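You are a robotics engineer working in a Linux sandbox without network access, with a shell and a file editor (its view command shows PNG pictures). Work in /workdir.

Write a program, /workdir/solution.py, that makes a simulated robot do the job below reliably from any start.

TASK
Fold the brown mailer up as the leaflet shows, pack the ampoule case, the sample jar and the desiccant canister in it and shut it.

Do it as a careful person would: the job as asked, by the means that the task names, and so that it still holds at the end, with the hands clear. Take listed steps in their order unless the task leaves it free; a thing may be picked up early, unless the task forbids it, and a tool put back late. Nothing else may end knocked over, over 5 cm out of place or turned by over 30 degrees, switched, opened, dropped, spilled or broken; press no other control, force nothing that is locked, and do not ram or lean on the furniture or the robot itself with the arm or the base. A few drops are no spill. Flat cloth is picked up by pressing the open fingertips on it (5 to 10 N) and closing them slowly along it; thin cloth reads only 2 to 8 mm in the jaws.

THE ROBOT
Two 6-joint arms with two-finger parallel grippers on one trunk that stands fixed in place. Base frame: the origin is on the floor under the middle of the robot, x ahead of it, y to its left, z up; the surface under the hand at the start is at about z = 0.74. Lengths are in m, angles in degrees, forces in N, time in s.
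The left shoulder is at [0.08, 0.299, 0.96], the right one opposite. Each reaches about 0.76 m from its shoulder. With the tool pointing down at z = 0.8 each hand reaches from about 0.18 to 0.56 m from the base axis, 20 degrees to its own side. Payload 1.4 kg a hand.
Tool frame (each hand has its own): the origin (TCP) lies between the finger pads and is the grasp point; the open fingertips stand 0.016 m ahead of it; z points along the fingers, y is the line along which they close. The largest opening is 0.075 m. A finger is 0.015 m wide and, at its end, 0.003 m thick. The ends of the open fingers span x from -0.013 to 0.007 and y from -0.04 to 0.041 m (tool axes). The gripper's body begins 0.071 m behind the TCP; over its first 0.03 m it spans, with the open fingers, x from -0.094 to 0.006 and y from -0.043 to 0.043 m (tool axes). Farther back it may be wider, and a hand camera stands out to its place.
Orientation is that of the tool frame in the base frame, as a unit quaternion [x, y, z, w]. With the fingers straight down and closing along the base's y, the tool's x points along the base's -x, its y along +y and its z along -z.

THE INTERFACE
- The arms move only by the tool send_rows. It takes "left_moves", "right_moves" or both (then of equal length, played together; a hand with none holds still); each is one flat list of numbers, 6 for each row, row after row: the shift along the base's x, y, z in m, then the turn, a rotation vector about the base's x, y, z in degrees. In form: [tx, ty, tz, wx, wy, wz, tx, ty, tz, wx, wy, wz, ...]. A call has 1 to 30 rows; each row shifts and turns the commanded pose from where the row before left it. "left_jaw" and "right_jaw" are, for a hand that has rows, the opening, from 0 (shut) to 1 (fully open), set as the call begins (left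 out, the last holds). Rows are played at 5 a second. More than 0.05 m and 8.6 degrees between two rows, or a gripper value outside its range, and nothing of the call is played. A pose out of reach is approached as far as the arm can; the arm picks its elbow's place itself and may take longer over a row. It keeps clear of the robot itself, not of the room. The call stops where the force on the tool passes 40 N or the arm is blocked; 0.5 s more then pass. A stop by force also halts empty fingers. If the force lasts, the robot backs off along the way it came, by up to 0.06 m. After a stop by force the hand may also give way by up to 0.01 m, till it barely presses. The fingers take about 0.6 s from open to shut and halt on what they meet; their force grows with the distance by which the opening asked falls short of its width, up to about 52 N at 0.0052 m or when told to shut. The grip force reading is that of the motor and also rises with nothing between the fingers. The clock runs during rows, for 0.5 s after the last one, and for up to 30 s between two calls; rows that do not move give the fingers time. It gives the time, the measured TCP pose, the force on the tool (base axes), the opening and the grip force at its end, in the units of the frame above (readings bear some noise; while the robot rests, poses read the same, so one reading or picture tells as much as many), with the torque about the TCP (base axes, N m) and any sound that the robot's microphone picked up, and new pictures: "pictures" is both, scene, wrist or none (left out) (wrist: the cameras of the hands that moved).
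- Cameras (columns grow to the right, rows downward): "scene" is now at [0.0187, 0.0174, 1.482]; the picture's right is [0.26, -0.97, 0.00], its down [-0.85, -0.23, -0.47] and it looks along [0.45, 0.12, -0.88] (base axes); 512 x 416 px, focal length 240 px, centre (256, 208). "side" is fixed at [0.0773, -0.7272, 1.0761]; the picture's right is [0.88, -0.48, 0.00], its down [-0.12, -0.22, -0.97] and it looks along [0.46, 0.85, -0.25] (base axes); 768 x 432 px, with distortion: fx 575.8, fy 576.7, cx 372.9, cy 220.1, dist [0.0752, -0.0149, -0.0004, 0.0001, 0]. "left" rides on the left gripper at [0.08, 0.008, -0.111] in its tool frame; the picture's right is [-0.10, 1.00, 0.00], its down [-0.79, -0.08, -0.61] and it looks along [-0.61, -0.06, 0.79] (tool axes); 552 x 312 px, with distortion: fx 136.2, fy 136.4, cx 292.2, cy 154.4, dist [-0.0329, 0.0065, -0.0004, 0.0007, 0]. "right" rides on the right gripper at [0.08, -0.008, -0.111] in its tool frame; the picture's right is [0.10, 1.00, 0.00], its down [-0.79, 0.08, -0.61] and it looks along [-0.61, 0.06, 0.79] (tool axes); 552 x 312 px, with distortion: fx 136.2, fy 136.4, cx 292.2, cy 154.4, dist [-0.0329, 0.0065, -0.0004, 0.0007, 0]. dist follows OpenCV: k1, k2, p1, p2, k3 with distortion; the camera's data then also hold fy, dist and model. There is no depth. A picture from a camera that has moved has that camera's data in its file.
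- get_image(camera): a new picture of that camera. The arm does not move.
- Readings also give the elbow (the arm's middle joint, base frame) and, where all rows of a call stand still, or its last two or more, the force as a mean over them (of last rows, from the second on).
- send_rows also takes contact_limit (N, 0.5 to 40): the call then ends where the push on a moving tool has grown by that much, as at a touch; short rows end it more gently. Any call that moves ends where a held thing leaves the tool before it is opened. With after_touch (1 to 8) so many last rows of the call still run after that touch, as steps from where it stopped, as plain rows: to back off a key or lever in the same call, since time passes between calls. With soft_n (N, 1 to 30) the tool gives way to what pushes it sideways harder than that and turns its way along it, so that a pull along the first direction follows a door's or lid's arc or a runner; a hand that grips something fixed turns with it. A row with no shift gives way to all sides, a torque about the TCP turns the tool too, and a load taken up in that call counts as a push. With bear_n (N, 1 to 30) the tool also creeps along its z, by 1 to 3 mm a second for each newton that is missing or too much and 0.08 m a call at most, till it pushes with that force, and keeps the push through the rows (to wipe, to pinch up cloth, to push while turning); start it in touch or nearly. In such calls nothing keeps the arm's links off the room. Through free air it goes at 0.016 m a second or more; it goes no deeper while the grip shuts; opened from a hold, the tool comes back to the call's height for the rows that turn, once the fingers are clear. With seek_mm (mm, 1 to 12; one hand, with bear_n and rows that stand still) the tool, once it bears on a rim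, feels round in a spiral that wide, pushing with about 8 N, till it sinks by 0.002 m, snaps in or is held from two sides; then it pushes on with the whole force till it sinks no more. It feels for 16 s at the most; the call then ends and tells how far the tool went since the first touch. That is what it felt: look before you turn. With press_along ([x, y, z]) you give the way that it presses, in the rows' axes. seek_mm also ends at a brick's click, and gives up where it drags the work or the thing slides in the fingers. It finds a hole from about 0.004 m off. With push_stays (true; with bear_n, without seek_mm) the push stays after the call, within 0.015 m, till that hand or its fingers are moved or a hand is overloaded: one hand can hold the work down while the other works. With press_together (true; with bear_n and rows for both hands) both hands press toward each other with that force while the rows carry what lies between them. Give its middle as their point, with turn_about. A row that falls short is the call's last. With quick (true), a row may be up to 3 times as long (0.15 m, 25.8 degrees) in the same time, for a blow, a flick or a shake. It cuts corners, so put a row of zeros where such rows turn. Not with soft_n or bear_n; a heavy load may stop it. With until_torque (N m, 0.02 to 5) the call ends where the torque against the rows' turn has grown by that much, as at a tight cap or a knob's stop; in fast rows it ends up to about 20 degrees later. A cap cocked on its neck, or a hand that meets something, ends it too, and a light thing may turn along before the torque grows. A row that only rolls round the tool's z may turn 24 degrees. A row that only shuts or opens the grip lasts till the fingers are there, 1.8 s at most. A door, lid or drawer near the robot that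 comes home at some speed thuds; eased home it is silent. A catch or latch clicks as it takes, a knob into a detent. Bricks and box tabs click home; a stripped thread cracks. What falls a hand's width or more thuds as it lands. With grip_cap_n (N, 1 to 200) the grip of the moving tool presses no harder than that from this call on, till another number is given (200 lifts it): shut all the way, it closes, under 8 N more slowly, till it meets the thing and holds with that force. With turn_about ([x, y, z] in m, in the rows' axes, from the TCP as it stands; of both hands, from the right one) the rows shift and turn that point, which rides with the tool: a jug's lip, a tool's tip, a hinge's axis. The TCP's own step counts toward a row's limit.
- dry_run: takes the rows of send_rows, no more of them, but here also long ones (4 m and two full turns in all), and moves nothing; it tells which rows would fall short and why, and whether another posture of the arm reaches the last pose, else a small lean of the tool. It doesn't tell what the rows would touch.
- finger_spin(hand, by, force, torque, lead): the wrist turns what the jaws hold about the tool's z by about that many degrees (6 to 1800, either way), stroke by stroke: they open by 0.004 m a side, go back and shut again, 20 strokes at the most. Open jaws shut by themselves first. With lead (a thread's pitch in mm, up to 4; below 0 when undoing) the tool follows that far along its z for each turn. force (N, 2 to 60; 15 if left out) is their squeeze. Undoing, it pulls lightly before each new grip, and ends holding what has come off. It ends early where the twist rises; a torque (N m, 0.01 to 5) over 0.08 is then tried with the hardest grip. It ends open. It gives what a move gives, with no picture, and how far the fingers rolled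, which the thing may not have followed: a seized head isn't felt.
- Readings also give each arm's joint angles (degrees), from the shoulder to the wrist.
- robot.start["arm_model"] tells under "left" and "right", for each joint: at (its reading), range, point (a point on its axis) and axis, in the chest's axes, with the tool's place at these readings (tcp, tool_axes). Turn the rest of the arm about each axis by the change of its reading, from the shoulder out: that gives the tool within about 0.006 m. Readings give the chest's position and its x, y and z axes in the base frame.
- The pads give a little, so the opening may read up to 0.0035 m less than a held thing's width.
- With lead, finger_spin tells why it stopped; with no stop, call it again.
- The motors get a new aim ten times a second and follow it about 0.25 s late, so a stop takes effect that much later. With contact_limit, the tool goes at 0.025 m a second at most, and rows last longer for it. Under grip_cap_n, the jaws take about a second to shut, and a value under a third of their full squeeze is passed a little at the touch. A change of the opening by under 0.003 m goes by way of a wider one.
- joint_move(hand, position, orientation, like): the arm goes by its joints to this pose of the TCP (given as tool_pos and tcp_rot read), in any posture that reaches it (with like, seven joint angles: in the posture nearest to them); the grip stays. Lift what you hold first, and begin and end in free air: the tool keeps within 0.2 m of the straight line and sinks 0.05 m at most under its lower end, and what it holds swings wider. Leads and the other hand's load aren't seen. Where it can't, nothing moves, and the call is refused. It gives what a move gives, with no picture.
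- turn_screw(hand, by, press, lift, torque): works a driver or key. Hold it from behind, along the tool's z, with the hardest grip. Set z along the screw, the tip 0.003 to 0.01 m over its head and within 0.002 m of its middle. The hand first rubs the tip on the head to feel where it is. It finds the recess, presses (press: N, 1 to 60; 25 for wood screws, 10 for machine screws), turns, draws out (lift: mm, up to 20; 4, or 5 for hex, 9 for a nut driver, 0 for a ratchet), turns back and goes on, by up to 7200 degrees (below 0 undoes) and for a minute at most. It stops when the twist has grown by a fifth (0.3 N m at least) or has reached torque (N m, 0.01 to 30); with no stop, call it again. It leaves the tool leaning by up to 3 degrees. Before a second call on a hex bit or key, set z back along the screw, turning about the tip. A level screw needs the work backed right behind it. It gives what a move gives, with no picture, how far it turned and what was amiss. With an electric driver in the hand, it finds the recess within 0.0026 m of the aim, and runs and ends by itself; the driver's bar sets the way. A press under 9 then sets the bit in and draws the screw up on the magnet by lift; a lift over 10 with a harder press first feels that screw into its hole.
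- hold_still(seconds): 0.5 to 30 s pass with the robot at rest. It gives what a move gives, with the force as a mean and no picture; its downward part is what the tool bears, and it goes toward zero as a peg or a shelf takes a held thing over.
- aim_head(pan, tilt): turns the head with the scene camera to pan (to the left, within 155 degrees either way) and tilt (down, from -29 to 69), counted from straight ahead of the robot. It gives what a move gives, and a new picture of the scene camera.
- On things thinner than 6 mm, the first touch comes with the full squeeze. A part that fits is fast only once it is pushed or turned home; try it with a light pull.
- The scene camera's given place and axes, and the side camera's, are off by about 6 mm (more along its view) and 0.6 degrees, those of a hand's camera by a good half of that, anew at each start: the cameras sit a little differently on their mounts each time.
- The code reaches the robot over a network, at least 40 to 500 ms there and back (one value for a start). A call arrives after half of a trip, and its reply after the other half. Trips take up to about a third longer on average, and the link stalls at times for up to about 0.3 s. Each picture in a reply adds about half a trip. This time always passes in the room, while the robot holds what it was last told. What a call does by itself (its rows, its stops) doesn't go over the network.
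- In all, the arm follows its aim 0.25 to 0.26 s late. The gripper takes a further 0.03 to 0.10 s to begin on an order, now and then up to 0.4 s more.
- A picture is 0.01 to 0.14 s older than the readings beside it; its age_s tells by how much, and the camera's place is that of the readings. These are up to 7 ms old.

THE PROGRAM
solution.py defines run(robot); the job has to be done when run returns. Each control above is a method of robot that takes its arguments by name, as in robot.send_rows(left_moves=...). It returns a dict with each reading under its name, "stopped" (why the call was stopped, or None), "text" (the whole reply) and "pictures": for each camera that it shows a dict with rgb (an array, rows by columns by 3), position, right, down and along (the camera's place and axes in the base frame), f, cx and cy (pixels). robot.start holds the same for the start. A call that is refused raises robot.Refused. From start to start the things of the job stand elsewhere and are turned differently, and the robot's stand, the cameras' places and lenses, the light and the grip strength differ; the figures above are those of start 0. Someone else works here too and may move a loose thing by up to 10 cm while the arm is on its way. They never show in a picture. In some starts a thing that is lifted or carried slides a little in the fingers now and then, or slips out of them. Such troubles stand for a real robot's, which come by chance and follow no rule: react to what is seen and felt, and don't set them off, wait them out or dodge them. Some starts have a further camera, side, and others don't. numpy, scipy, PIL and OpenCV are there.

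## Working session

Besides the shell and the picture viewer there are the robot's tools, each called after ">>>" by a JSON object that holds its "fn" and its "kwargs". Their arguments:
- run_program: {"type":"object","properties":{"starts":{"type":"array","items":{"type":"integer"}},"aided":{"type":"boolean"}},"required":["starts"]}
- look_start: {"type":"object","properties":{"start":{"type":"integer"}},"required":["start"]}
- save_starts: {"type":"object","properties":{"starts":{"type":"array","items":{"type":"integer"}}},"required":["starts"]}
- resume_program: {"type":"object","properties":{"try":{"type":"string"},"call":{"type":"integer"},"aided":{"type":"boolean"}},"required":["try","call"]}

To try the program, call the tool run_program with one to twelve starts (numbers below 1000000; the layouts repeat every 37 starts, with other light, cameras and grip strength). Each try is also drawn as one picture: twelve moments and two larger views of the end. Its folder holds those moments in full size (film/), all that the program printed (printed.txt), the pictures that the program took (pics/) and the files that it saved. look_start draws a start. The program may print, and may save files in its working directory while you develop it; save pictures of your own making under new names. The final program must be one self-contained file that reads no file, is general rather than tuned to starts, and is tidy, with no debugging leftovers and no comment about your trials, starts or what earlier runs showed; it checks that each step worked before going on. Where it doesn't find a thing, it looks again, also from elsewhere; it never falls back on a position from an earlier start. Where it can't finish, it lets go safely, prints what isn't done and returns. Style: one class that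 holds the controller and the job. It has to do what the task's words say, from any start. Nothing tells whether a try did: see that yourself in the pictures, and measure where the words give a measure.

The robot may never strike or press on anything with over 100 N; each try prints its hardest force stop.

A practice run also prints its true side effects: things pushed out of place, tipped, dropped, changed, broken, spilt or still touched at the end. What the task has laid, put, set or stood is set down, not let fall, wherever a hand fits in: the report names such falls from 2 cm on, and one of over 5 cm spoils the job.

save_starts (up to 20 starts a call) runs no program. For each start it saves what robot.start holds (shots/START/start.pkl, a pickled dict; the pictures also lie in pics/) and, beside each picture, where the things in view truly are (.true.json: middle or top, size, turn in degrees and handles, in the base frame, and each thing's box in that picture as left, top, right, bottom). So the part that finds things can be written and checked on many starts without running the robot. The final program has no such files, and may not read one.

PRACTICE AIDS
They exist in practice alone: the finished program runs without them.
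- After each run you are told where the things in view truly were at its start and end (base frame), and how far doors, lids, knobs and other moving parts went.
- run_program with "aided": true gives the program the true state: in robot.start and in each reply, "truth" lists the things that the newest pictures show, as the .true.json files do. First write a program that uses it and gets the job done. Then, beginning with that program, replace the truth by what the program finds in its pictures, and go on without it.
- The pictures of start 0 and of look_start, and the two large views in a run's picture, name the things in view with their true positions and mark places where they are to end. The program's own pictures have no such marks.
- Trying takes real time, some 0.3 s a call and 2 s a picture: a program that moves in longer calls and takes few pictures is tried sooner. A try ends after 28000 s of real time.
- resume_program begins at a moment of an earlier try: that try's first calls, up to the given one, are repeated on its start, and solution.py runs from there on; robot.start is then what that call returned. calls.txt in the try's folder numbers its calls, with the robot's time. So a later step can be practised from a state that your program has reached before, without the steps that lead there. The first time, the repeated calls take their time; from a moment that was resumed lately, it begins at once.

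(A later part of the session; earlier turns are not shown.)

```bash
cd /workdir && cat p1.py p2.py p3.py
```

```text
# ---------------------------------------------------------------- the things to pack
# Length, width, the height at which it is looked for, and its place in the mailer.

THINGS = {'ampoule case': (70, 30, 16, (40, 0)), 'desiccant canister': (30, 30, 11, (-10, -20)),
          'sample jar': (37, 37, 21, (-37, 16))}
LIKELY, SURE = 0.55, 0.75                                     # scores of a match
PITCH, PITCHES = 12, (12, 0, 25, 35, 43, 49, -12, -25)        # of the hand that packs, and of one that sets aside


def holding(pitch):
    """The fingertips that hold a thing, in the frame of the spot on which it stands."""
    return pose((pitch / 6 - 4, 0, 4 + 7 * abs(sind(pitch))), attitude(0, pitch))


def standing(tip):
    """The place of the thing that these fingertips hold."""
    return np.r_[apply(tip, (-4, 0, -8))[:2], atand(-tip[1, 0], -tip[0, 0])]


def hovering(tip):
    """From where the hand's camera sees the spot of these fingertips past the fingers."""
    return tip @ pose((-24, 0, -64))


# ---------------------------------------------------------------- what is estimated
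# Per arm: joint offsets, base, tool and camera mount; the head camera; one picture's own error; the mailer.

ARM = {'left': slice(0, 24), 'right': slice(24, 48)}
HEAD, SHOT, BOX, CREASES = slice(48, 54), slice(54, 60), slice(60, 63), slice(63, 62 + len(NAMES))
INDEX = {name: CREASES.start + k for k, name in enumerate(NAMES[1:])}
ARM_MEAN = [0, 0.5, 0.8, 0, 0, 0] + [0, 0, 0, 0, -0.9, 0] + [0, 0, -2, 0, 0, 0] + [0] * 6
ARM_SPREAD = ([0.4, 0.5, 0.5, 2, 1.6, 1.6] + [10, 3, 3, 0.4, 0.4, 0.4] + [1, 1, 1, 0.3, 0.3, 1]
              + [2.5, 2.5, 5, 0.25, 0.25, 0.25])
SHOT_SPREAD = [0.7] * 3 + [0.2] * 3
CAMERAS = ('scene',) + HANDS
# Postures in which the arms get to know themselves: aside, height, heading, pitch, lean and gap.
POSTURES = ((130, 130, 0, 10, 10, 75), (110, 65, 0, 0, 42, 40), (170, 70, 60, 20, 0, 20))
# Places from which the hands look for a thing that the head does not see: x, y and heading.
OUTLOOKS = ((330, 170, 100), (330, 200, 0), (400, 280, 10), (330, 150, -40))
# The part of the bench that is mapped: its middle, half its size, and the size of a cell.
BENCH = ((480, 0), (360, 680), 4)


def cells(middle, half, size):
    """The points of a level grid."""
    axes = [m + size * np.arange(-int(h / size), int(h / size) + 1) for m, h in zip(middle, half)]
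    return np.stack(np.meshgrid(*axes, indexing='ij'), -1).astype(float)


def patch(u0, u1, v0, v1):
    """Points all over a level rectangle."""
    return np.array([(u, v, 0) for u in np.linspace(u0, u1, 9) for v in np.linspace(v0, v1, 9)])


def signed_distance(taken):
    """How far each cell of the bench lies outside the taken ones."""
    return BENCH[2] * (cv2.distanceTransform(1 - taken, cv2.DIST_L2, 5) - cv2.distanceTransform(taken, cv2.DIST_L2, 5))


def brownness(tone):
    """1 for card, -1 for what is not, 0 for what is hidden, too dark to tell or may lie on card."""
    red, yellow, light = np.moveaxis(tone, -1, 0)
    card = np.minimum(ramp(red, 0.12, 0.3), ramp(yellow, -0.04, 0.12))
    lit = np.maximum(ramp(light, -1.0, -0.6), ramp(card, 0.7, 1) * ramp(light, -1.6, -1.3))
    return np.nan_to_num((2 * card - 1) * lit * (1 - ramp(yellow, 0.55, 0.7)))


class Packer:
    def __init__(self, robot):
        self.robot, self.now = robot, robot.start
        self.x = np.r_[ARM_MEAN, ARM_MEAN, np.zeros(CREASES.stop - 48)]
        self.cov = np.diag(np.r_[ARM_SPREAD, ARM_SPREAD, [5] * 3, [0.5] * 3, SHOT_SPREAD, 8, 8, 2,
                                 [0.3] * len(INDEX)] ** 2)
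        self.mount = {h: inv(self.read(h)) @ self.stated(self.now['pictures'][h]) for h in HANDS}
        self.sent, self.aim, self.angles, self.slack = {}, {}, {}, {}
        self.jaw = {hand: 75 for hand in HANDS}
        self.adrift = set()                                   # hands whose last command the robot changed
        self.clicks, self.locked = 0, set()                   # tabs heard on the side in work; sides locked
        self.creased = set()                                  # panels that were worked on to the end
        self.things, self.put = {}, {}                        # where the things are, and where they were set down
        self.tried = []                                       # grasps that did not get the thing
        self.room = self.footing = self.spare = None          # charts of the bench
        self.across = self.straight = self.roomy = None       # the places at which the mailer is worked on
        for hand in HANDS:
            self.restart(hand)

    # ------------------------------------------------------------ readings and estimates

    def read(self, hand):
        return pose(1000 * np.array(self.now[hand + '_tool_pos']),
                    Rotation.from_quat(self.now[hand + '_tcp_rot']).as_matrix())

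    def gap(self, hand):
        return 1000 * self.now[hand + '_finger_gap']

    @staticmethod
    def stated(picture):
        axes = np.array([picture[k] for k in ('right', 'down', 'along')]).T
        return pose(1000 * np.array(picture['position']), Rotation.from_matrix(axes).as_matrix())

    def arm_errors(self, hand, x):
        e, base = x[ARM[hand]], np.array([60, 300 * SIDE[hand], 920])
        return e[:6], pose(e[6:9]) @ about(base, e[9:12]), nudge(e[12:18]), nudge(e[18:])

    def tool(self, hand, angles, x):
        offsets, base, tool, _ = self.arm_errors(hand, x)
        return base @ forward(hand, angles + offsets)[0] @ tool

    def tip(self, hand):
        """Where the fingertips really are."""
        return self.tool(hand, inverse(hand, self.read(hand))[0] - FLEX * self.strain(hand), self.x) @ TIP

    def strain(self, hand):
        """How far a load holds each joint back from its command."""
        return inverse(hand, self.sent[hand])[0] - self.slack[hand] - inverse(hand, self.read(hand))[0]

    @staticmethod
    def levers(hand, angles):
        tool, points, axes = forward(hand, angles)
        return np.cross(axes, (tool @ TIP)[:3, 3] - points)

    def effort(self, hand):
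        """The force with which the fingertips push, in the mailer's frame."""
        levers = self.levers(hand, inverse(hand, self.read(hand))[0]) / (STIFFNESS * FRICTION)[:, None]
        return np.linalg.lstsq(levers, self.strain(hand) / FRICTION, rcond=None)[0] @ self.box()[:3, :3]

    def where(self, hand, frame=np.eye(4)):
        """The fingertips in a frame that is given in the mailer's."""
        return (inv(self.box() @ frame) @ self.tip(hand))[:3, 3]

    def motor_angles(self, hand, tip):
        offsets, base, tool, _ = self.arm_errors(hand, self.x)
        angles, reach = inverse(hand, inv(base) @ tip @ inv(tool @ TIP))
        return angles - offsets, reach

    def spheres(self, hand, tip, gap=0):
        return arm_spheres(hand, inverse(hand, tip @ inv(TIP))[0], gap)

    def box(self, x=None):
        return on_table((self.x if x is None else x)[BOX])

    def crease(self, name):
        return self.x[INDEX[name]]

    def card(self):
        """Small spheres along the edges of the panels that stand up."""
        frames = panel_frames(self.box(), self.x[CREASES])[EDGES[:, 0].astype(int)]
        points = np.einsum('nij,nj->ni', frames[:, :3, :2], EDGES[:, 1:3]) + frames[:, :3, 3]
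        return np.c_[points, np.full(len(points), CARD)][points[:, 2] > TABLE + 10]

    def assume(self, part, mean, spread):
        """Forget what was known of a part of the estimate and start it anew."""
        if isinstance(part, str):
            part = slice(INDEX[part], INDEX[part] + 1)
        self.x[part] = mean
        self.cov[part, :] = self.cov[:, part] = 0
        self.cov[part, part] = np.diag(np.broadcast_to(np.square(spread), self.x[part].shape))

    def assume_at(self, box):
        self.assume(BOX, (box[0, 3], box[1, 3], atand(box[1, 0], box[0, 0])), (5, 5, 3))

    # ------------------------------------------------------------ pictures

    def shoot(self, camera):
        """A picture, its colours relative to the bench's, and the readings that go with it."""
        if camera not in self.now['pictures']:
            self.now['pictures'].update(self.robot.get_image(camera=camera)['pictures'])
        picture = self.now['pictures'][camera]
        rgb = cv2.GaussianBlur(picture['rgb'].astype(np.float32), (5, 5), 0.6)
        red, green, blue = np.moveaxis(np.log(rgb + 4), -1, 0)
        tone = np.dstack([red - green, green - blue, green])
        lit = tone[(tone[..., 2] > 4.1) & (tone[..., 1] > -0.1)]
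        tone -= np.median(lit[lit[:, 0] < np.percentile(lit[:, 0], 5) + 0.07], 0)
        return dict(picture, name=camera, tone=tone, brown=rgb[..., 0] - rgb[..., 1], light=rgb.mean(2),
                    angles=inverse(camera, self.read(camera))[0] if camera in HANDS else None,
                    robot=np.vstack([self.spheres(h, self.tip(h), self.gap(h)) for h in HANDS]))

    def camera(self, picture, x=None):
        x, name = self.x if x is None else x, picture['name']
        if name not in HANDS:
            return self.stated(picture) @ nudge(x[HEAD]) @ nudge(x[SHOT])
        return (self.tool(name, picture['angles'], x) @ TIP @ nudge(x[SHOT]) @ inv(TIP)
                @ self.mount[name] @ nudge(x[ARM[name]][18:]))

    def from_above(self, picture, grid, height=0):
        """The picture's colours on a level grid; nan where the robot is in the way."""
        camera = self.camera(picture)
        eye, points = camera[:3, 3], np.dstack([grid, np.full(grid.shape[:2], TABLE + height)])
        local = apply(inv(camera), points)
        pixels = np.where(local[..., 2:] > 0.3 * norm(local, axis=2)[..., None], project(picture, local), -9)
        tone = cv2.remap(picture['tone'], pixels.astype(np.float32), None, cv2.INTER_LINEAR, borderValue=[np.nan] * 3)
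        rays = points[::3, ::3] - eye
        centres, radii = picture['robot'][:, :3] - eye, picture['robot'][:, 3] + 12 * (picture['name'] == 'scene')
        around_eye = norm(centres, axis=1) < 45
        limits = np.sqrt((centres[~around_eye] ** 2).sum(1) - radii[~around_eye] ** 2)
        hidden = ((rays / norm(rays, axis=2)[..., None]) @ centres[~around_eye].T > limits).any(2)
        for level in (PLATE_MIDDLE[2] + PLATE_HALF[2], PLATE_MIDDLE[2] - PLATE_HALF[2]):
            crossing = eye + rays * ((level - eye[2]) / rays[..., 2:])
            hidden |= (abs(crossing - PLATE_MIDDLE) < PLATE_HALF + 5).all(2)
        tone[cv2.resize(hidden.astype(np.float32), grid.shape[1::-1]) > 0.3] = np.nan
        return tone

    # ------------------------------------------------------------ finding the mailer by its area

    def view(self, picture, grid):
        """What is needed to compare the mailer's model with a picture."""
        tone = self.from_above(picture, grid)
        brown = brownness(tone)
        weight = ramp(brown, 0.3, 0.9)
        shade = np.nan_to_num(tone[..., 2])
        return dict(eye=self.camera(picture)[:3, 3], grid=grid, brown=brown, weight=weight,
                    shade=weight * (shade - np.average(shade, weights=weight + 1e-9)))

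    @staticmethod
    def paint(view, frames):
        """Which panel each cell of a view should show, counted from 1."""
        eye, grid = view['eye'], view['grid']
        labels = np.zeros(grid.shape[:2], np.uint8)
        corners = np.einsum('nij,nj->ni', frames[CORNER_PANEL, :3], CORNERS)
        flat = eye[:2] + (corners - eye)[:, :2] * ((eye[2] - TABLE) / np.maximum(eye[2] - corners[:, 2:], 15))
        flat = np.round((flat - grid[0, 0])[:, ::-1] * 16 / (grid[1, 0, 0] - grid[0, 0, 0])).astype(np.int32)
        middles = np.array([np.bincount(CORNER_PANEL, c) for c in corners.T]).T / np.bincount(CORNER_PANEL)[:, None]
        for k in np.argsort(middles[:, 2] - 0.2 * norm((middles - eye)[:, :2], axis=1)):
            cv2.fillPoly(labels, [flat[CORNER_PANEL == k]], int(k) + 1, shift=4)
        return labels

    def match(self, views, x):
        """How well the model covers just the card, with each panel evenly shaded."""
        frames, score = panel_frames(self.box(x), x[CREASES]), 0
        for view in views:
            labels = self.paint(view, frames)
            inside = labels > 0
            count, shade = (np.bincount(labels[inside], view[key][inside], 1) for key in ('weight', 'shade'))
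            score += view['brown'][inside].sum() + 6 * (shade ** 2 / (count + 20)).sum()
        return score

    def agreement(self, view):
        """The share of the model's area that the picture confirms."""
        brown = view['brown'][self.paint(view, panel_frames(self.box(), self.x[CREASES])) > 0]
        return brown.clip(0).sum() / (abs(brown).sum() + 50)

    def scan(self, views, ranges):
        """Improve the estimate one number at a time, each within its range; gives the score and the estimate."""
        x = self.x.copy()
        for i, (low, high) in ranges.items():
            x[i] = x[i] if low - 3 < x[i] < high + 3 else (low + high) / 2
        for share in (1, 1, 0.25):
            for i, (low, high) in ranges.items():
                span = share * (high - low)
                values = np.linspace(max(low, x[i] - span), min(high, x[i] + span), int(np.clip(span / 7, 6, 16)))
                values = np.r_[x[i], values]
                scores = [self.match(views, np.r_[x[:i], value, x[i + 1:]]) for value in values]
                x[i] = values[np.argmax(scores)]
        return max(scores), x

    def search(self, picture):
        """Look for the mailer, in the shape that it is believed to have, all over the bench."""
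        view = self.view(picture, cells((420, 60), (560, 640), 5))
        x, best, turn = self.x.copy(), (-np.inf, None), 60 if self.locked else 180
        for yaw in self.x[BOX][2] + np.arange(-turn, turn, 5):
            x[BOX] = 420, 60, yaw
            shape = self.paint(view, panel_frames(self.box(x), x[CREASES]))[56:-56, 72:-72] > 0
            scores = cv2.matchTemplate(view['brown'].astype(np.float32), shape.astype(np.float32), cv2.TM_CCORR)
            i, j = np.unravel_index(scores.argmax(), scores.shape)
            best = max(best, (scores[i, j], (420 + 5 * (i - 56), 60 + 5 * (j - 72), wrap(yaw))))
        self.x[BOX] = best[1]

    def inspect(self, *guesses, cameras=CAMERAS, spread=4):
        """Find the mailer anew, in the best of some guesses at its shape; each gives the ranges of some creases."""
        pictures = [self.shoot(camera) for camera in cameras]
        for last in (False, True):
            grid = cells(apply(self.box(), MIDDLE)[:2], (300, 300), 2.5)
            views = [self.view(picture, grid) for picture in pictures]
            near = {i: (self.x[i] - d, self.x[i] + d) for i, d in zip(np.r_[BOX], (14, 14, 7))}
            found = [self.scan(views, {**near, **{INDEX[name]: guess[name] for name in guess}})
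                     for guess in guesses or [{}]]
            self.x = max(found, key=lambda option: option[0])[1]
            at_limit = any(min(self.x[i] - low, high - self.x[i]) < 0.5 for i, (low, high) in near.items())
            if self.agreement(views[0]) > 0.85 and (last or not at_limit):
                self.assume(BOX, self.x[BOX], (spread, spread, 1.5))
                for name in set().union(*guesses):
                    self.assume(name, self.crease(name), 3)
                if sum(map(self.fit_card, pictures)):
                    return
            if not last:
                self.search(pictures[0])
        raise RuntimeError('the mailer is not seen as expected')

    # ------------------------------------------------------------ fitting edges

    def twists(self, frame_of, x, parts):
        """How a frame moves with each number of the estimate."""
        out, back = np.zeros((6, len(x))), inv(frame_of(x))
        for i in np.r_[parts]:
            step = frame_of(x + 0.01 * np.eye(len(x))[i]) @ back
            out[:, i] = 100 * np.r_[step[:3, 3], step[2, 1], step[0, 2], step[1, 0]]
        return out

    @staticmethod
    def edge_motion(picture, camera, points, along, outward):
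        """Pixels of edge points, the edge's normals there, and how a twist moves them along these."""
        back = inv(camera)
        pixels, *moved = [project(picture, apply(back, points + 0.1 * d)) for d in (0, along, outward, *np.eye(3))]
        tangent, out, *shifts = 10 * (np.array(moved) - pixels)
        normal = tangent[:, ::-1] * (1, -1) / (norm(tangent, axis=1)[:, None] + 1e-9)
        normal *= np.sign((normal * out).sum(1))[:, None]
        gain = (np.array(shifts) * normal).sum(2).T
        return pixels, normal, gain, np.c_[gain, np.cross(points, gain)]

    def card_edges(self, picture, x):
        """The mailer's outline as the picture should show it."""
        camera, frames = self.camera(picture, x), panel_frames(self.box(x), x[CREASES])
        eye, panel = camera[:3, 3], EDGES[:, 0].astype(int)
        u, v, up, origin = frames[panel][:, :3].transpose(2, 0, 1)
        middle = origin + EDGES[:, 1:2] * u + EDGES[:, 2:3] * v + CARD / 2 * up
        outward = EDGES[:, 3:4] * u + EDGES[:, 4:5] * v
        hidden_cut = ((eye - middle) * outward).sum(1) < 0
        points = middle + up * (CARD / 2 * hidden_cut * np.sign(((eye - middle) * up).sum(1)))[:, None]
        pixels, normal, gain, motion = self.edge_motion(picture, camera, points, np.cross(up, outward), outward)
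        pixel = gain / ((gain * gain).sum(1)[:, None] + 1e-9)
        seen = (apply(inv(camera), points)[:, 2] > 30) & np.isfinite(sample(picture['light'], pixels))
        keep = np.flatnonzero(seen)
        behind, beside, within = (first_hit(frames, eye, middle[keep] + k * pixel[keep]) for k in (1.5, 4, -2))
        keep = keep[np.isinf(behind) & np.isinf(beside) & np.isfinite(within)]
        parts = (ARM[picture['name']] if picture['name'] in HANDS else HEAD, SHOT)
        twists = self.twists(self.box, x, BOX) - self.twists(lambda y: self.camera(picture, y), x, parts)
        jacobian = motion[keep] @ twists
        for k, (_, point, axis, _) in enumerate(list(PANELS.values())[1:], 1):
            spin = np.radians(frames[k][:3, :2] @ axis)
            twist = np.r_[np.cross(apply(frames[k], (*point, CARD / 2)), spin), spin]
            jacobian[:, CREASES.start + k - 1] = motion[keep] @ twist * CARRIED[panel[keep], k]
        return pixels[keep], normal[keep], jacobian

    def finger_edges(self, picture, x):
        """The open fingers' outline as their own camera should show it."""
        hand, half = picture['name'], self.gap(picture['name']) / 2
        z, thick, slant = FINGER.T
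        lines = []
        for s in (1, -1):
            for line, out in ((np.c_[6 + 0 * z, s * (half + thick), z], s), (np.c_[slant, s * half + 0 * z, z], -s)):
                lines += [(p, line[-1] - line[0], (0, out, 0)) for p in line]
            lines += [((5, s * (half + 0.8), 16), (0, 1, 0), (0, 0, 1))] * 4
        points, along, outward = np.array(lines, float).transpose(1, 0, 2)

        def mount(y):
            return self.mount[hand] @ nudge(y[ARM[hand]][18:])

        pixels, normal, _, motion = self.edge_motion(picture, mount(x), points + (0, -0.7, 0), along, outward)
        return pixels, normal, -motion @ self.twists(mount, x, np.r_[ARM[hand]][18:])

    @staticmethod
    def edge_offsets(image, light, pixels, normal, reach):
        """How far out along each normal the image falls most steeply; nan where no edge shows."""
        steps = np.arange(-reach.max() - 1.5, reach.max() + 1.51, 0.25)
        line = pixels[:, None] + steps[None, :, None] * normal[:, None]
        profile, steps = sample(image, line), steps[6:-6]
        fall = np.nan_to_num(profile[:, :-12] - profile[:, 12:])
        if light is not None:
            shade = sample(light, line, 0)
            fall[np.minimum(shade[:, :-12], shade[:, 12:]) < 0.4 * np.nanmedian(shade[:, 0])] = 0
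        best = (fall * np.exp(-0.5 * (steps / reach[:, None]) ** 2) * (abs(steps) <= reach[:, None])).argmax(1)
        peak = fall[np.arange(len(best)), best]
        weight = np.clip(fall - 0.6 * peak[:, None], 0, None) * (abs(np.arange(len(steps)) - best[:, None]) < 8)
        return np.where(peak > 12, (weight * steps).sum(1) / (weight.sum(1) + 1e-9), np.nan)

    def fit(self, picture, edges, image, light=None, noise=1.0):
        """Refine the estimate until the edges lie where the picture has them; gives whether enough of them do."""
        self.assume(SHOT, 0, np.array(SHOT_SPREAD) * (1 if picture['name'] in HANDS else 0.25))
        prior, x = inv(self.cov), self.x.copy()
        for share in (1, 0.7, 0.45, 0.3, 0.15, 0.05):
            pixels, normal, jacobian = edges(picture, x)
            if len(pixels) < 10:
                return False
            spread = np.sqrt(((jacobian @ self.cov) * jacobian).sum(1))
            reach = np.clip(2 + 2.5 * share * np.minimum(spread, 10), 2.5, None)
            offsets = self.edge_offsets(image, light, pixels, normal, reach)
            found = np.isfinite(offsets)
            a, b, scale = jacobian[found], offsets[found], reach[found] / 4
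            step = np.zeros(len(x))
            for width in (3, 2, 1, 1, 1):
                weight = 1 / (1 + ((b - a @ step) / (width * scale)) ** 2) / noise ** 2
                information = prior + a.T @ (a * weight[:, None])
                step = np.linalg.solve(information, a.T @ (weight * b) - prior @ (x - self.x))
            x += step
        if (abs(b - a @ step) < 1).sum() < max(15, 0.5 * found.sum()):
            return False
        self.x, self.cov = x, inv(information)
        self.cov = (self.cov + self.cov.T) / 2
        return True

    def fit_card(self, picture):
        return self.fit(picture, self.card_edges, picture['brown'], picture['light'])

    def fit_fingers(self, picture):
        return self.fit(picture, self.finger_edges, -picture['light'], noise=0.5)

    # ------------------------------------------------------------ finding the things and the free bench

    def spot(self, picture, name, grid):
        """The best match for a thing on a grid: its score and its (x, y, yaw)."""
        length, width, height, _ = THINGS[name]
        tone, size = self.from_above(picture, grid, height), grid[1, 0, 0] - grid[0, 0, 0]
        seen = np.isfinite(tone[..., 0]).astype(np.float32)
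        red, yellow, light = np.moveaxis(np.nan_to_num(tone), -1, 0)
        blue, orange = ramp(-yellow, 0.25, 0.45), ramp(yellow, 0.42, 0.65) * ramp(red, 0.35, 0.5)
        glare = ramp(red, 0.2, 0.3) * ramp(light, -0.15, 0) * cv2.dilate(orange, np.ones((int(50 / size),) * 2))
        colour = {'ampoule case': np.maximum(blue, ramp(red - 1.5 * yellow, 0.08, 0.2) * ramp(light, -1.0, -0.7)),
                  'desiccant canister': 1.2 * np.maximum(orange, glare),
                  'sample jar': ramp(-light, 0.45, 0.8) * (1 - ramp(red, 0.2, 0.27) * ramp(yellow, 0.03, 0.1))}[name]
        bench, card = (abs(red) < 0.1) & (abs(yellow) < 0.13), (red > 0.17) & (yellow > 0.08)
        ground = (bench | card) * (1 - colour).clip(0)
        offsets, best = cells((0, 0), (54, 54), size), (-np.inf, None, None)

        def mean(values, kernel):
            kernel = (kernel / kernel.sum()).astype(np.float32)
            return cv2.filter2D(values, -1, kernel, borderType=cv2.BORDER_CONSTANT)

        for yaw in range(0, 180, 12) if length > width else [0]:
            along, across = np.moveaxis(abs(offsets @ rot((0, 0, yaw))[:2, :2]), -1, 0)
            out = (np.maximum(along - length / 2, across - width / 2) if length > width
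                   else np.hypot(along, across) - width / 2)
            inside, ring = out < 0, (out > 5) & (out < 14)
            score = (mean(colour, inside) / (0.2 + 0.8 * mean(seen, inside))
                     - (mean(seen * (1 - ground) + 0.5 * colour, ring) + 0.02) / (mean(seen, ring) + 0.02))
            if length > width:
                score -= 0.5 * (1 - ramp(mean(blue, out < 3), 0.01, 0.05))
            peak = np.unravel_index(score.argmax(), score.shape)
            best = max(best, (score[peak], peak, yaw))
        score, peak, yaw = best
        along, across = np.moveaxis((grid - grid[peak]) @ rot((0, 0, yaw))[:2, :2], -1, 0)
        window = (abs(along) < length / 2 + 5) & (abs(across) < width / 2 + 6)
        if seen[window].mean() < 0.97 or score < 0.3:
            return score - 0.1, np.r_[grid[peak], yaw]
        weights = colour[window] + 1e-9
        (xx, xy), (_, yy) = np.cov(grid[window].T, aweights=weights)
        return score, np.r_[np.average(grid[window], 0, weights), atand(2 * xy, xx - yy) / 2]

    def find(self, name, pictures, near=None, to_beat=LIKELY):
        """Look for a thing all over the bench or near a place; note where it is if its score beats the given one."""
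        grid = cells((460, 60), (340, 540), 3) if near is None else cells(near[:2], (150, 150), 1.5)
        score, place = max((self.spot(picture, name, grid) for picture in pictures), key=lambda found: found[0])
        if score > to_beat:
            self.things[name] = place
        return max(score, to_beat)

    def map_bench(self, pictures):
        """Chart how far each spot is from anything in the way, and how far inside the bench's near edge."""
        grid = cells(*BENCH)
        tones = np.array([self.from_above(picture, grid) for picture in pictures])
        red, yellow, light = np.moveaxis(tones, -1, 0)
        seen, green = np.isfinite(red), (abs(red) < 0.09) & (abs(yellow) < 0.11) & (light > -0.7)
        green = np.where(seen[0], green[0], green.any(0))
        green = cv2.morphologyEx(green.astype(np.uint8), cv2.MORPH_OPEN, np.ones((4, 4), np.uint8))
        _, labels, sizes, _ = cv2.connectedComponentsWithStats(green)
        green = np.isin(labels, 1 + np.flatnonzero(sizes[1:, 4] > 0.15 * sizes[1:, 4].max()))
        hull = cv2.approxPolyDP(cv2.convexHull(grid[green].astype(np.float32)), 12, True)[:, 0].astype(float)
        footing, beyond = np.full(green.shape, np.inf), np.zeros(green.shape, bool)
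        for a, b in zip(hull, np.roll(hull, -1, 0)):
            inward = (b - a)[::-1] * (-1, 1) / norm(b - a)
            if a @ inward > 0:
                footing = np.minimum(footing, (grid - a) @ inward)
            else:
                beyond |= (grid - a) @ inward < 0
        taken = seen.any(0) & ~green & (footing > 32)
        view = self.view(pictures[0], grid)
        blank = self.paint(view, panel_frames(self.box(), self.x[CREASES])) > 0
        taken &= cv2.dilate(blank.astype(np.uint8), np.ones((9, 9), np.uint8)) == 0
        for name, place in self.things.items():
            taken &= norm(grid - place[:2], axis=2) > THINGS[name][0] / 2 + 26
        taken = cv2.morphologyEx((taken | beyond).astype(np.uint8), cv2.MORPH_OPEN, np.ones((3, 3), np.uint8))
        self.room, self.footing = signed_distance(taken), np.minimum(footing, 1000)

    @staticmethod
    def charted(chart, points):
        """A chart's values at these points."""
        middle, half, size = BENCH
        cell = (np.asarray(points)[..., :2] - middle + half) / size
        return map_coordinates(chart, np.moveaxis(cell, -1, 0), order=1, mode='nearest')
```

```bash
cd /workdir && cat p4.py
```

```text
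    # ------------------------------------------------------------ moving

    def restart(self, hand):
        """Take the hand's present place as the one it was sent to."""
        self.sent[hand] = self.read(hand)
        self.angles[hand], self.slack[hand] = inverse(hand, self.sent[hand])[0], np.zeros(6)
        self.aim[hand] = (self.tip(hand), FREE)

    def at(self, point, matrix, force=FREE):
        """A waypoint given in the mailer's frame: fingertips there, pushing with that force."""
        box = self.box()
        return box @ pose(point, matrix), box[:3, :3] @ force

    def command(self, hand, tip, force):
        """The pose to send so that the soft, sticky joints bring the fingertips there and push with that force."""
        angles = self.motor_angles(hand, tip)[0]
        levers = self.levers(hand, angles)
        give = (1 + FLEX) * levers @ force / STIFFNESS
        angles = angles + give / max(norm(np.radians(give) @ levers) / MOST_GIVE, 1)
        self.slack[hand] = np.clip(self.slack[hand] + 3 * (angles - self.angles[hand]), -FRICTION, FRICTION)
        self.angles[hand] = angles
        return forward(hand, np.clip(angles + self.slack[hand], LOWEST + 1, HIGHEST - 1))[0]

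    def route(self, hand, waypoints, step):
        """The waypoints with enough others between them for one row each."""
        path, (a, pull) = [], self.aim[hand]
        for b, push in waypoints:
            shares = norm(b[:3, 3] - a[:3, 3]) / step, norm(rotvec(b @ inv(a))) / 6.5, norm(push - pull) / 5
            count = int(max(shares) + 0.99)
            path += [(blend(a, b, t), pull + t * (push - pull)) for t in np.linspace(0, 1, max(count, 1) + 1)[1:]]
            a, pull = b, push
        return path

    def plan_rows(self, routes, rest, braced):
        """The rows for these routes, each with the number of its waypoint; a braced hand pushes against the other."""
        rows, last = [], dict(self.sent)
        for i in range(max(map(len, routes.values())) + rest):
            goals = {}
            for hand, route in routes.items():
                self.aim[hand] = route[min(i, len(route) - 1)]
                goals[hand] = self.command(hand, *self.aim[hand])
                if braced:
                    tip, press = self.aim[OTHER[hand]]
                    goals[OTHER[hand]] = self.command(OTHER[hand], tip, press - self.aim[hand][1] * (0.5, 0.5, 0))
            steps = {h: np.r_[(goal - last[h])[:3, 3] / 1000, rotvec(goal @ inv(last[h]))] for h, goal in goals.items()}
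            parts = 1 + int(max(max(norm(s[:3]) / 0.049, norm(s[3:]) / 8.5) for s in steps.values()))
            rows += parts * [(i, {h: s / parts for h, s in steps.items()})]
            last.update(goals)
        return rows

    def send(self, rows, jaws, **options):
        """Play some rows; gives why they were cut short, or None."""
        self.jaw.update(jaws)
        options.update({h + '_moves': [float(v) for row in rows for v in row[h]] for h in rows[0]})
        options.update({h + '_jaw': float(np.clip(gap / 75, 0, 1)) for h, gap in jaws.items()})
        self.now = self.robot.send_rows(**options)
        self.clicks += (self.now.get('heard') or '').count('click')
        reason = self.now['stopped'] or self.keep_track(rows)
        for hand in HANDS:
            if self.now['stopped'] or self.has_eased(hand):
                reason = reason or f'after row {len(rows)} the {hand} hand no longer pushes'
                self.adrift.add(hand)
                self.restart(hand)
        return reason

    def has_eased(self, hand):
        """Whether the motors show far less than a hand is told to push with."""
        return self.aim[hand][1].any() and norm(self.effort(hand)) > max(12, 3 * norm(self.now[hand + '_force']))

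    def keep_track(self, rows):
        """Add up the rows that were played; one that is out of reach is played in part, and ends the call."""
        found = re.findall(SHORTFALL, self.now['text'])
        count = min((int(row) for _, row, _, _ in found), default=len(rows))
        lacks = {hand: 400 * float(shift) + float(turn) for hand, _, shift, turn in found}
        for hand in rows[0]:
            steps = np.array([row[hand] for row in rows[:count]])
            if lacks.get(hand):
                self.adrift.add(hand)
                steps[-1] *= 1 - lacks[hand] / max(400 * norm(steps[-1, :3]) + norm(steps[-1, 3:]), lacks[hand])
            for step in steps:
                sent = self.sent[hand]
                self.sent[hand] = pose(sent[:3, 3] + 1000 * step[:3], rot(step[3:]) @ sent[:3, :3])
        if count < len(rows) or max(lacks.values(), default=0) > 6:
            return f'row {count} is out of reach'

    def holding_down(self, busy):
        """The waypoint at which a hand that is not busy goes on pushing."""
        return {hand: [aim] for hand, aim in self.aim.items() if hand not in busy and aim[1].any()}

    def move(self, paths, step=35, jaws=(), rest=0, braced=False, pictures='none', again=2, **options):
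        """Take one or both hands through their waypoints; a stop that leaves the work undisturbed is got over."""
        routes = {hand: self.route(hand, waypoints, step) for hand, waypoints in paths.items()}
        rows = self.plan_rows(routes, rest, braced)
        holding = self.holding_down(paths)
        for first in range(0, len(rows), 30):
            reason = self.send([row for _, row in rows[first:first + 30]], dict(jaws),
                               pictures=pictures if first + 30 >= len(rows) else 'none', **options)
            if not reason:
                continue
            row = re.search(r'row (\d+)', reason)
            done = rows[min(first + int(row[1]) - 1, len(rows) - 1)][0] if row else 0
            remainder = {h: route[min(done, len(route) - 1):] for h, route in routes.items()}
            if 'out of reach' in reason:
                self.aim.update({h: (self.tip(h), aims[0][1]) for h, aims in remainder.items()})
                remainder = {h: aims[1:] or aims for h, aims in remainder.items()}
            behind = max(norm((aims[0][0] - self.tip(h))[:3, 3]) for h, aims in {**remainder, **holding}.items())
            blocked = 'blocked' in reason and not any(f'({h} hand' in reason for h in holding)
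            if blocked or behind > 15 + step or not (again and row):
                raise RuntimeError(reason)
            if holding:
                self.move(holding, again=0)
            return self.move(remainder, step, jaws, rest, braced, pictures, again - 1, **options)

    def go(self, hand, waypoints, step=35, jaw=None, **options):
        """Take one hand through waypoints that are given in the mailer's frame."""
        self.move({hand: [self.at(*w) for w in waypoints]}, step, {} if jaw is None else {hand: jaw}, **options)

    def both(self, waypoints, step=20, jaw=None, **options):
        """Take both hands through waypoints; these come from a function of the hand."""
        self.move({h: [self.at(*w) for w in waypoints(h)] for h in HANDS}, step,
                  {} if jaw is None else dict.fromkeys(HANDS, jaw), **options)

    def follow(self, hand, waypoints, offset=FREE, gain=0.6, **options):
        """Push from waypoint to waypoint, each shifted by a share of what the tips lacked; gives the last shift."""
        for point, matrix, force in waypoints:
            self.go(hand, [(point + offset, matrix, force)], 8, braced=True, **options)
            lack = point - self.where(hand)
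            if norm(lack) > 22:
                raise RuntimeError(f'the {hand} hand has strayed from its way')
            offset = np.clip(offset + gain * lack, -15, 15)
        return offset

    def grip(self, hands, gap, rows=3, again=3, **options):
        """Work the jaws with the arms at rest; after a stop, a hand that held down does so again."""
        holding = self.holding_down(hands)
        reason = self.send([dict.fromkeys(hands, np.zeros(6))] * rows, dict.fromkeys(hands, gap), **options)
        if reason and not again:
            raise RuntimeError(reason)
        if reason:
            if holding:
                self.move(holding, again=0)
            self.grip(hands, gap, rows, again - 1, **options)

    def wait(self, seconds):
        self.now = self.robot.hold_still(seconds=seconds)

    def reaches(self, hand, tip, spare=12):
        """Whether the arm can take that pose and keep clear of its own plate."""
        angles, reach = self.motor_angles(hand, tip)
        if reach < spare or (angles < LOWEST + 5).any() or (angles > HIGHEST - 5).any():
            return False
        spheres = arm_spheres(hand, angles, 40)[:-6]
        return (norm((abs(spheres[:, :3] - PLATE_MIDDLE) - PLATE_HALF).clip(0), axis=1) - spheres[:, 3]).min() > 12

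    def crossing(self, hand, start, end):
        """Poses from one to another, the wrist turning as its joints can."""
        a, b = self.motor_angles(hand, start)[0], self.motor_angles(hand, end)[0]
        count = int(max(abs(b - a).max() / 25, norm((end - start)[:3, 3]) / 40)) + 2
        return [start] + [pose(blend(start, end, t)[:3, 3], self.tool(hand, a + t * (b - a), self.x)[:3, :3])
                          for t in np.linspace(0, 1, count)[1:-1]] + [end]

    def flight(self, hand, tip, lowest):
        """Waypoints up, over and down, as high as it takes to keep clear of the card."""
        here, card = self.aim[hand][0], self.card()
        for height in TABLE + np.arange(lowest, 240, 25):
            path = self.crossing(hand, *(shifted(f, (0, 0, max(height - f[2, 3], 0))) for f in (here, tip)))
            room = [apart(self.spheres(hand, frame, self.jaw[hand]), card) if len(card) else np.inf for frame in path]
            if min(room) >= min(15, room[0] - 3, room[-1] - 3):
                break
        rises, sinks = int(height > here[2, 3] + 1), int(height > tip[2, 3] + 1)
        return [(frame, FREE) for frame in path[:1] * 2 * rises + path[1:-1] + path[-1:] * 2 * sinks + [tip]]

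    def fly(self, tips, height, jaw=None, **options):
        """Take hands to poses in the base frame, crossing at that height at least."""
        self.move({h: self.flight(h, tip, height) for h, tip in tips.items()}, 42,
                  {} if jaw is None else dict.fromkeys(tips, jaw), **options)

    def hop(self, hand, point, matrix, height, jaw=None, **options):
        self.fly({hand: self.at(point, matrix)[0]}, height, jaw, **options)

    def touch(self, hand, spot, matrix, force, along=0, heights=(25, 7, 0)):
        """Come down on a spot and keep pushing: down, and along the mailer; gives how far off the tips end."""
        point = np.add(spot, (0, 0, (3 + self.jaw[hand] / 2) * abs(matrix[2, 1]) + 7 * abs(matrix[2, 0])))
        self.go(hand, [(point + (0, 0, z), matrix) for z in heights] + [(point, matrix, (along, 0, -force))], 25,
                jaw=self.jaw[hand])
        return norm(self.where(hand) - point)

    def press(self, hand, *how):
        if self.touch(hand, *how) > 25:
            raise RuntimeError(f'the {hand} hand slipped off what it should press')

    def release(self, hands, distance=30):
        """Stop pushing, and draw back: upright hands straight up, leaning ones along their fingers."""
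        paths = {}
        for hand in hands:
            tip = self.aim[hand][0]
            back = np.array([0, 0, 1]) if tip[2, 2] < -0.8 else -tip[:3, 2]
            paths[hand] = [(tip, FREE), (shifted(tip, distance * back), FREE)]
        self.move(paths)

    def let_go(self):
        """After a setback: take the load off, open what grips and draw back; the hand that holds down goes last."""
        for hand in sorted(HANDS, key=lambda h: -self.aim[h][1][2]):
            self.move({hand: [(self.tip(hand), FREE)]})
            gripping = self.gap(hand) > self.jaw[hand] + 1 or 1 < self.gap(hand) < 15
            self.grip([hand], self.gap(hand) + 16 * gripping, grip_cap_n=200)
            if self.tip(hand)[2, 3] < TABLE + 190:
                self.release([hand], 45)

    def settle(self, hands):
        """In free air, make sure of the commands of hands that were stopped or fell short."""
        for hand in self.adrift.intersection(hands):
            self.restart(hand)
            self.now = self.robot.joint_move(hand=hand, position=self.now[hand + '_tool_pos'],
                                             orientation=self.now[hand + '_tcp_rot'],
                                             like=self.now[hand + '_joint angles'])
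            self.adrift.remove(hand)

    def park(self, hands, **options):
        """Take hands out of the way, and out of the head camera's view."""
        self.fly({h: pose((330, 292 * SIDE[h], TABLE + 320), attitude(0, 28)) for h in hands}, 190, **options)
        self.settle(hands)

    def stand_by(self, hands=HANDS, height=130):
        """Take hands beside the mailer, where their cameras see it."""
        box = self.box()
        x, y = np.clip(box[:2, 3], (350, -40), (450, 130))
        self.fly({h: pose((x, y + SIDE[h] * (170 + 120 * max(SIDE[h] * box[1, 1], 0)), TABLE + height),
                          attitude(-60 * SIDE[h], 10)) for h in hands}, 110, pictures='both')
        self.settle(hands)

    @staticmethod
    def attempt(what, *steps):
        """Whether these steps go through without a setback."""
        try:
            for step in steps:
                step()
        except RuntimeError as setback:
            print(f'Setback with {what}: {setback}')
            return False
        return True

    def until(self, what, done, step, check, tries=3, enough=None):
        """Repeat a step until a check shows that it has worked; after the last try, less may be enough."""
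        for _ in range(tries):
            if done():
                return
            remedies = self.let_go, lambda: self.park(['left']), lambda: self.park(['right'])
            if not any(self.attempt(what, first, check) for first in (step, *remedies)):
                raise RuntimeError(f'lost track of {what}')
        if not (enough or done)():
            raise RuntimeError(f'could not manage {what}')

    # ------------------------------------------------------------ feeling and bending panels

    def frame(self, name, changes=()):
        """A panel's frame in the mailer's, with some creases at other angles than now."""
        changes = dict(changes)
        return panel_frames(np.eye(4), [changes.get(n, self.crease(n)) for n in INDEX])[NAMES.index(name)]

    @staticmethod
    def standoff(name, spot, matrix):
        """How far behind a spot of a panel the tips of shut fingers are when the fingers touch it."""
        outline = SHUT @ matrix.T
        over = panel_at(outline + (*spot[:2], 0)) == NAMES.index(name)
        over[:4] = True
        return outline[over, 2].max()

    def behind(self, name, angle, spot, matrix, push=0, crease=None):
        """A waypoint with the shut fingers at a spot of a panel's outside, its crease or another at that angle."""
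        frame = self.frame(name, {crease or name: angle})
        return apply(frame, (*spot, -self.standoff(name, spot, frame[:3, :3].T @ matrix))), matrix, push * frame[:3, 2]

    def felt(self, hand, name, angle):
        """The angle, near the given one, at which a panel lies against the fingers."""
        for _ in range(4):
            tip = inv(self.box() @ self.frame(name, {name: angle})) @ self.tip(hand)
            angle += atand(tip[2, 3] + self.standoff(name, tip[:2, 3], tip[:3, :3]), radius_of(name, tip[:2, 3]))
        return angle

    def bend(self, hand, name, angle, goal, spot, matrix, stride=25):
        """Push a panel round its crease in strides, each with the force that the last one showed to be needed."""
        needed, extra = SPRING * LENGTH[name] / radius_of(name, spot), 0
        for _ in range(int((goal - angle) / stride) + 5):
            aim = min(angle + stride, goal + 2)
            self.go(hand, [self.behind(name, a, spot, matrix, needed + extra) for a in np.linspace(angle, aim, 4)[1:]],
                    15, braced=True)
            angle = self.felt(hand, name, aim)
            extra = np.clip(self.effort(hand) @ self.frame(name, {name: angle})[:3, 2] - needed, -1.5, 12)
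            if angle > goal - 3:
                break
        return angle
```

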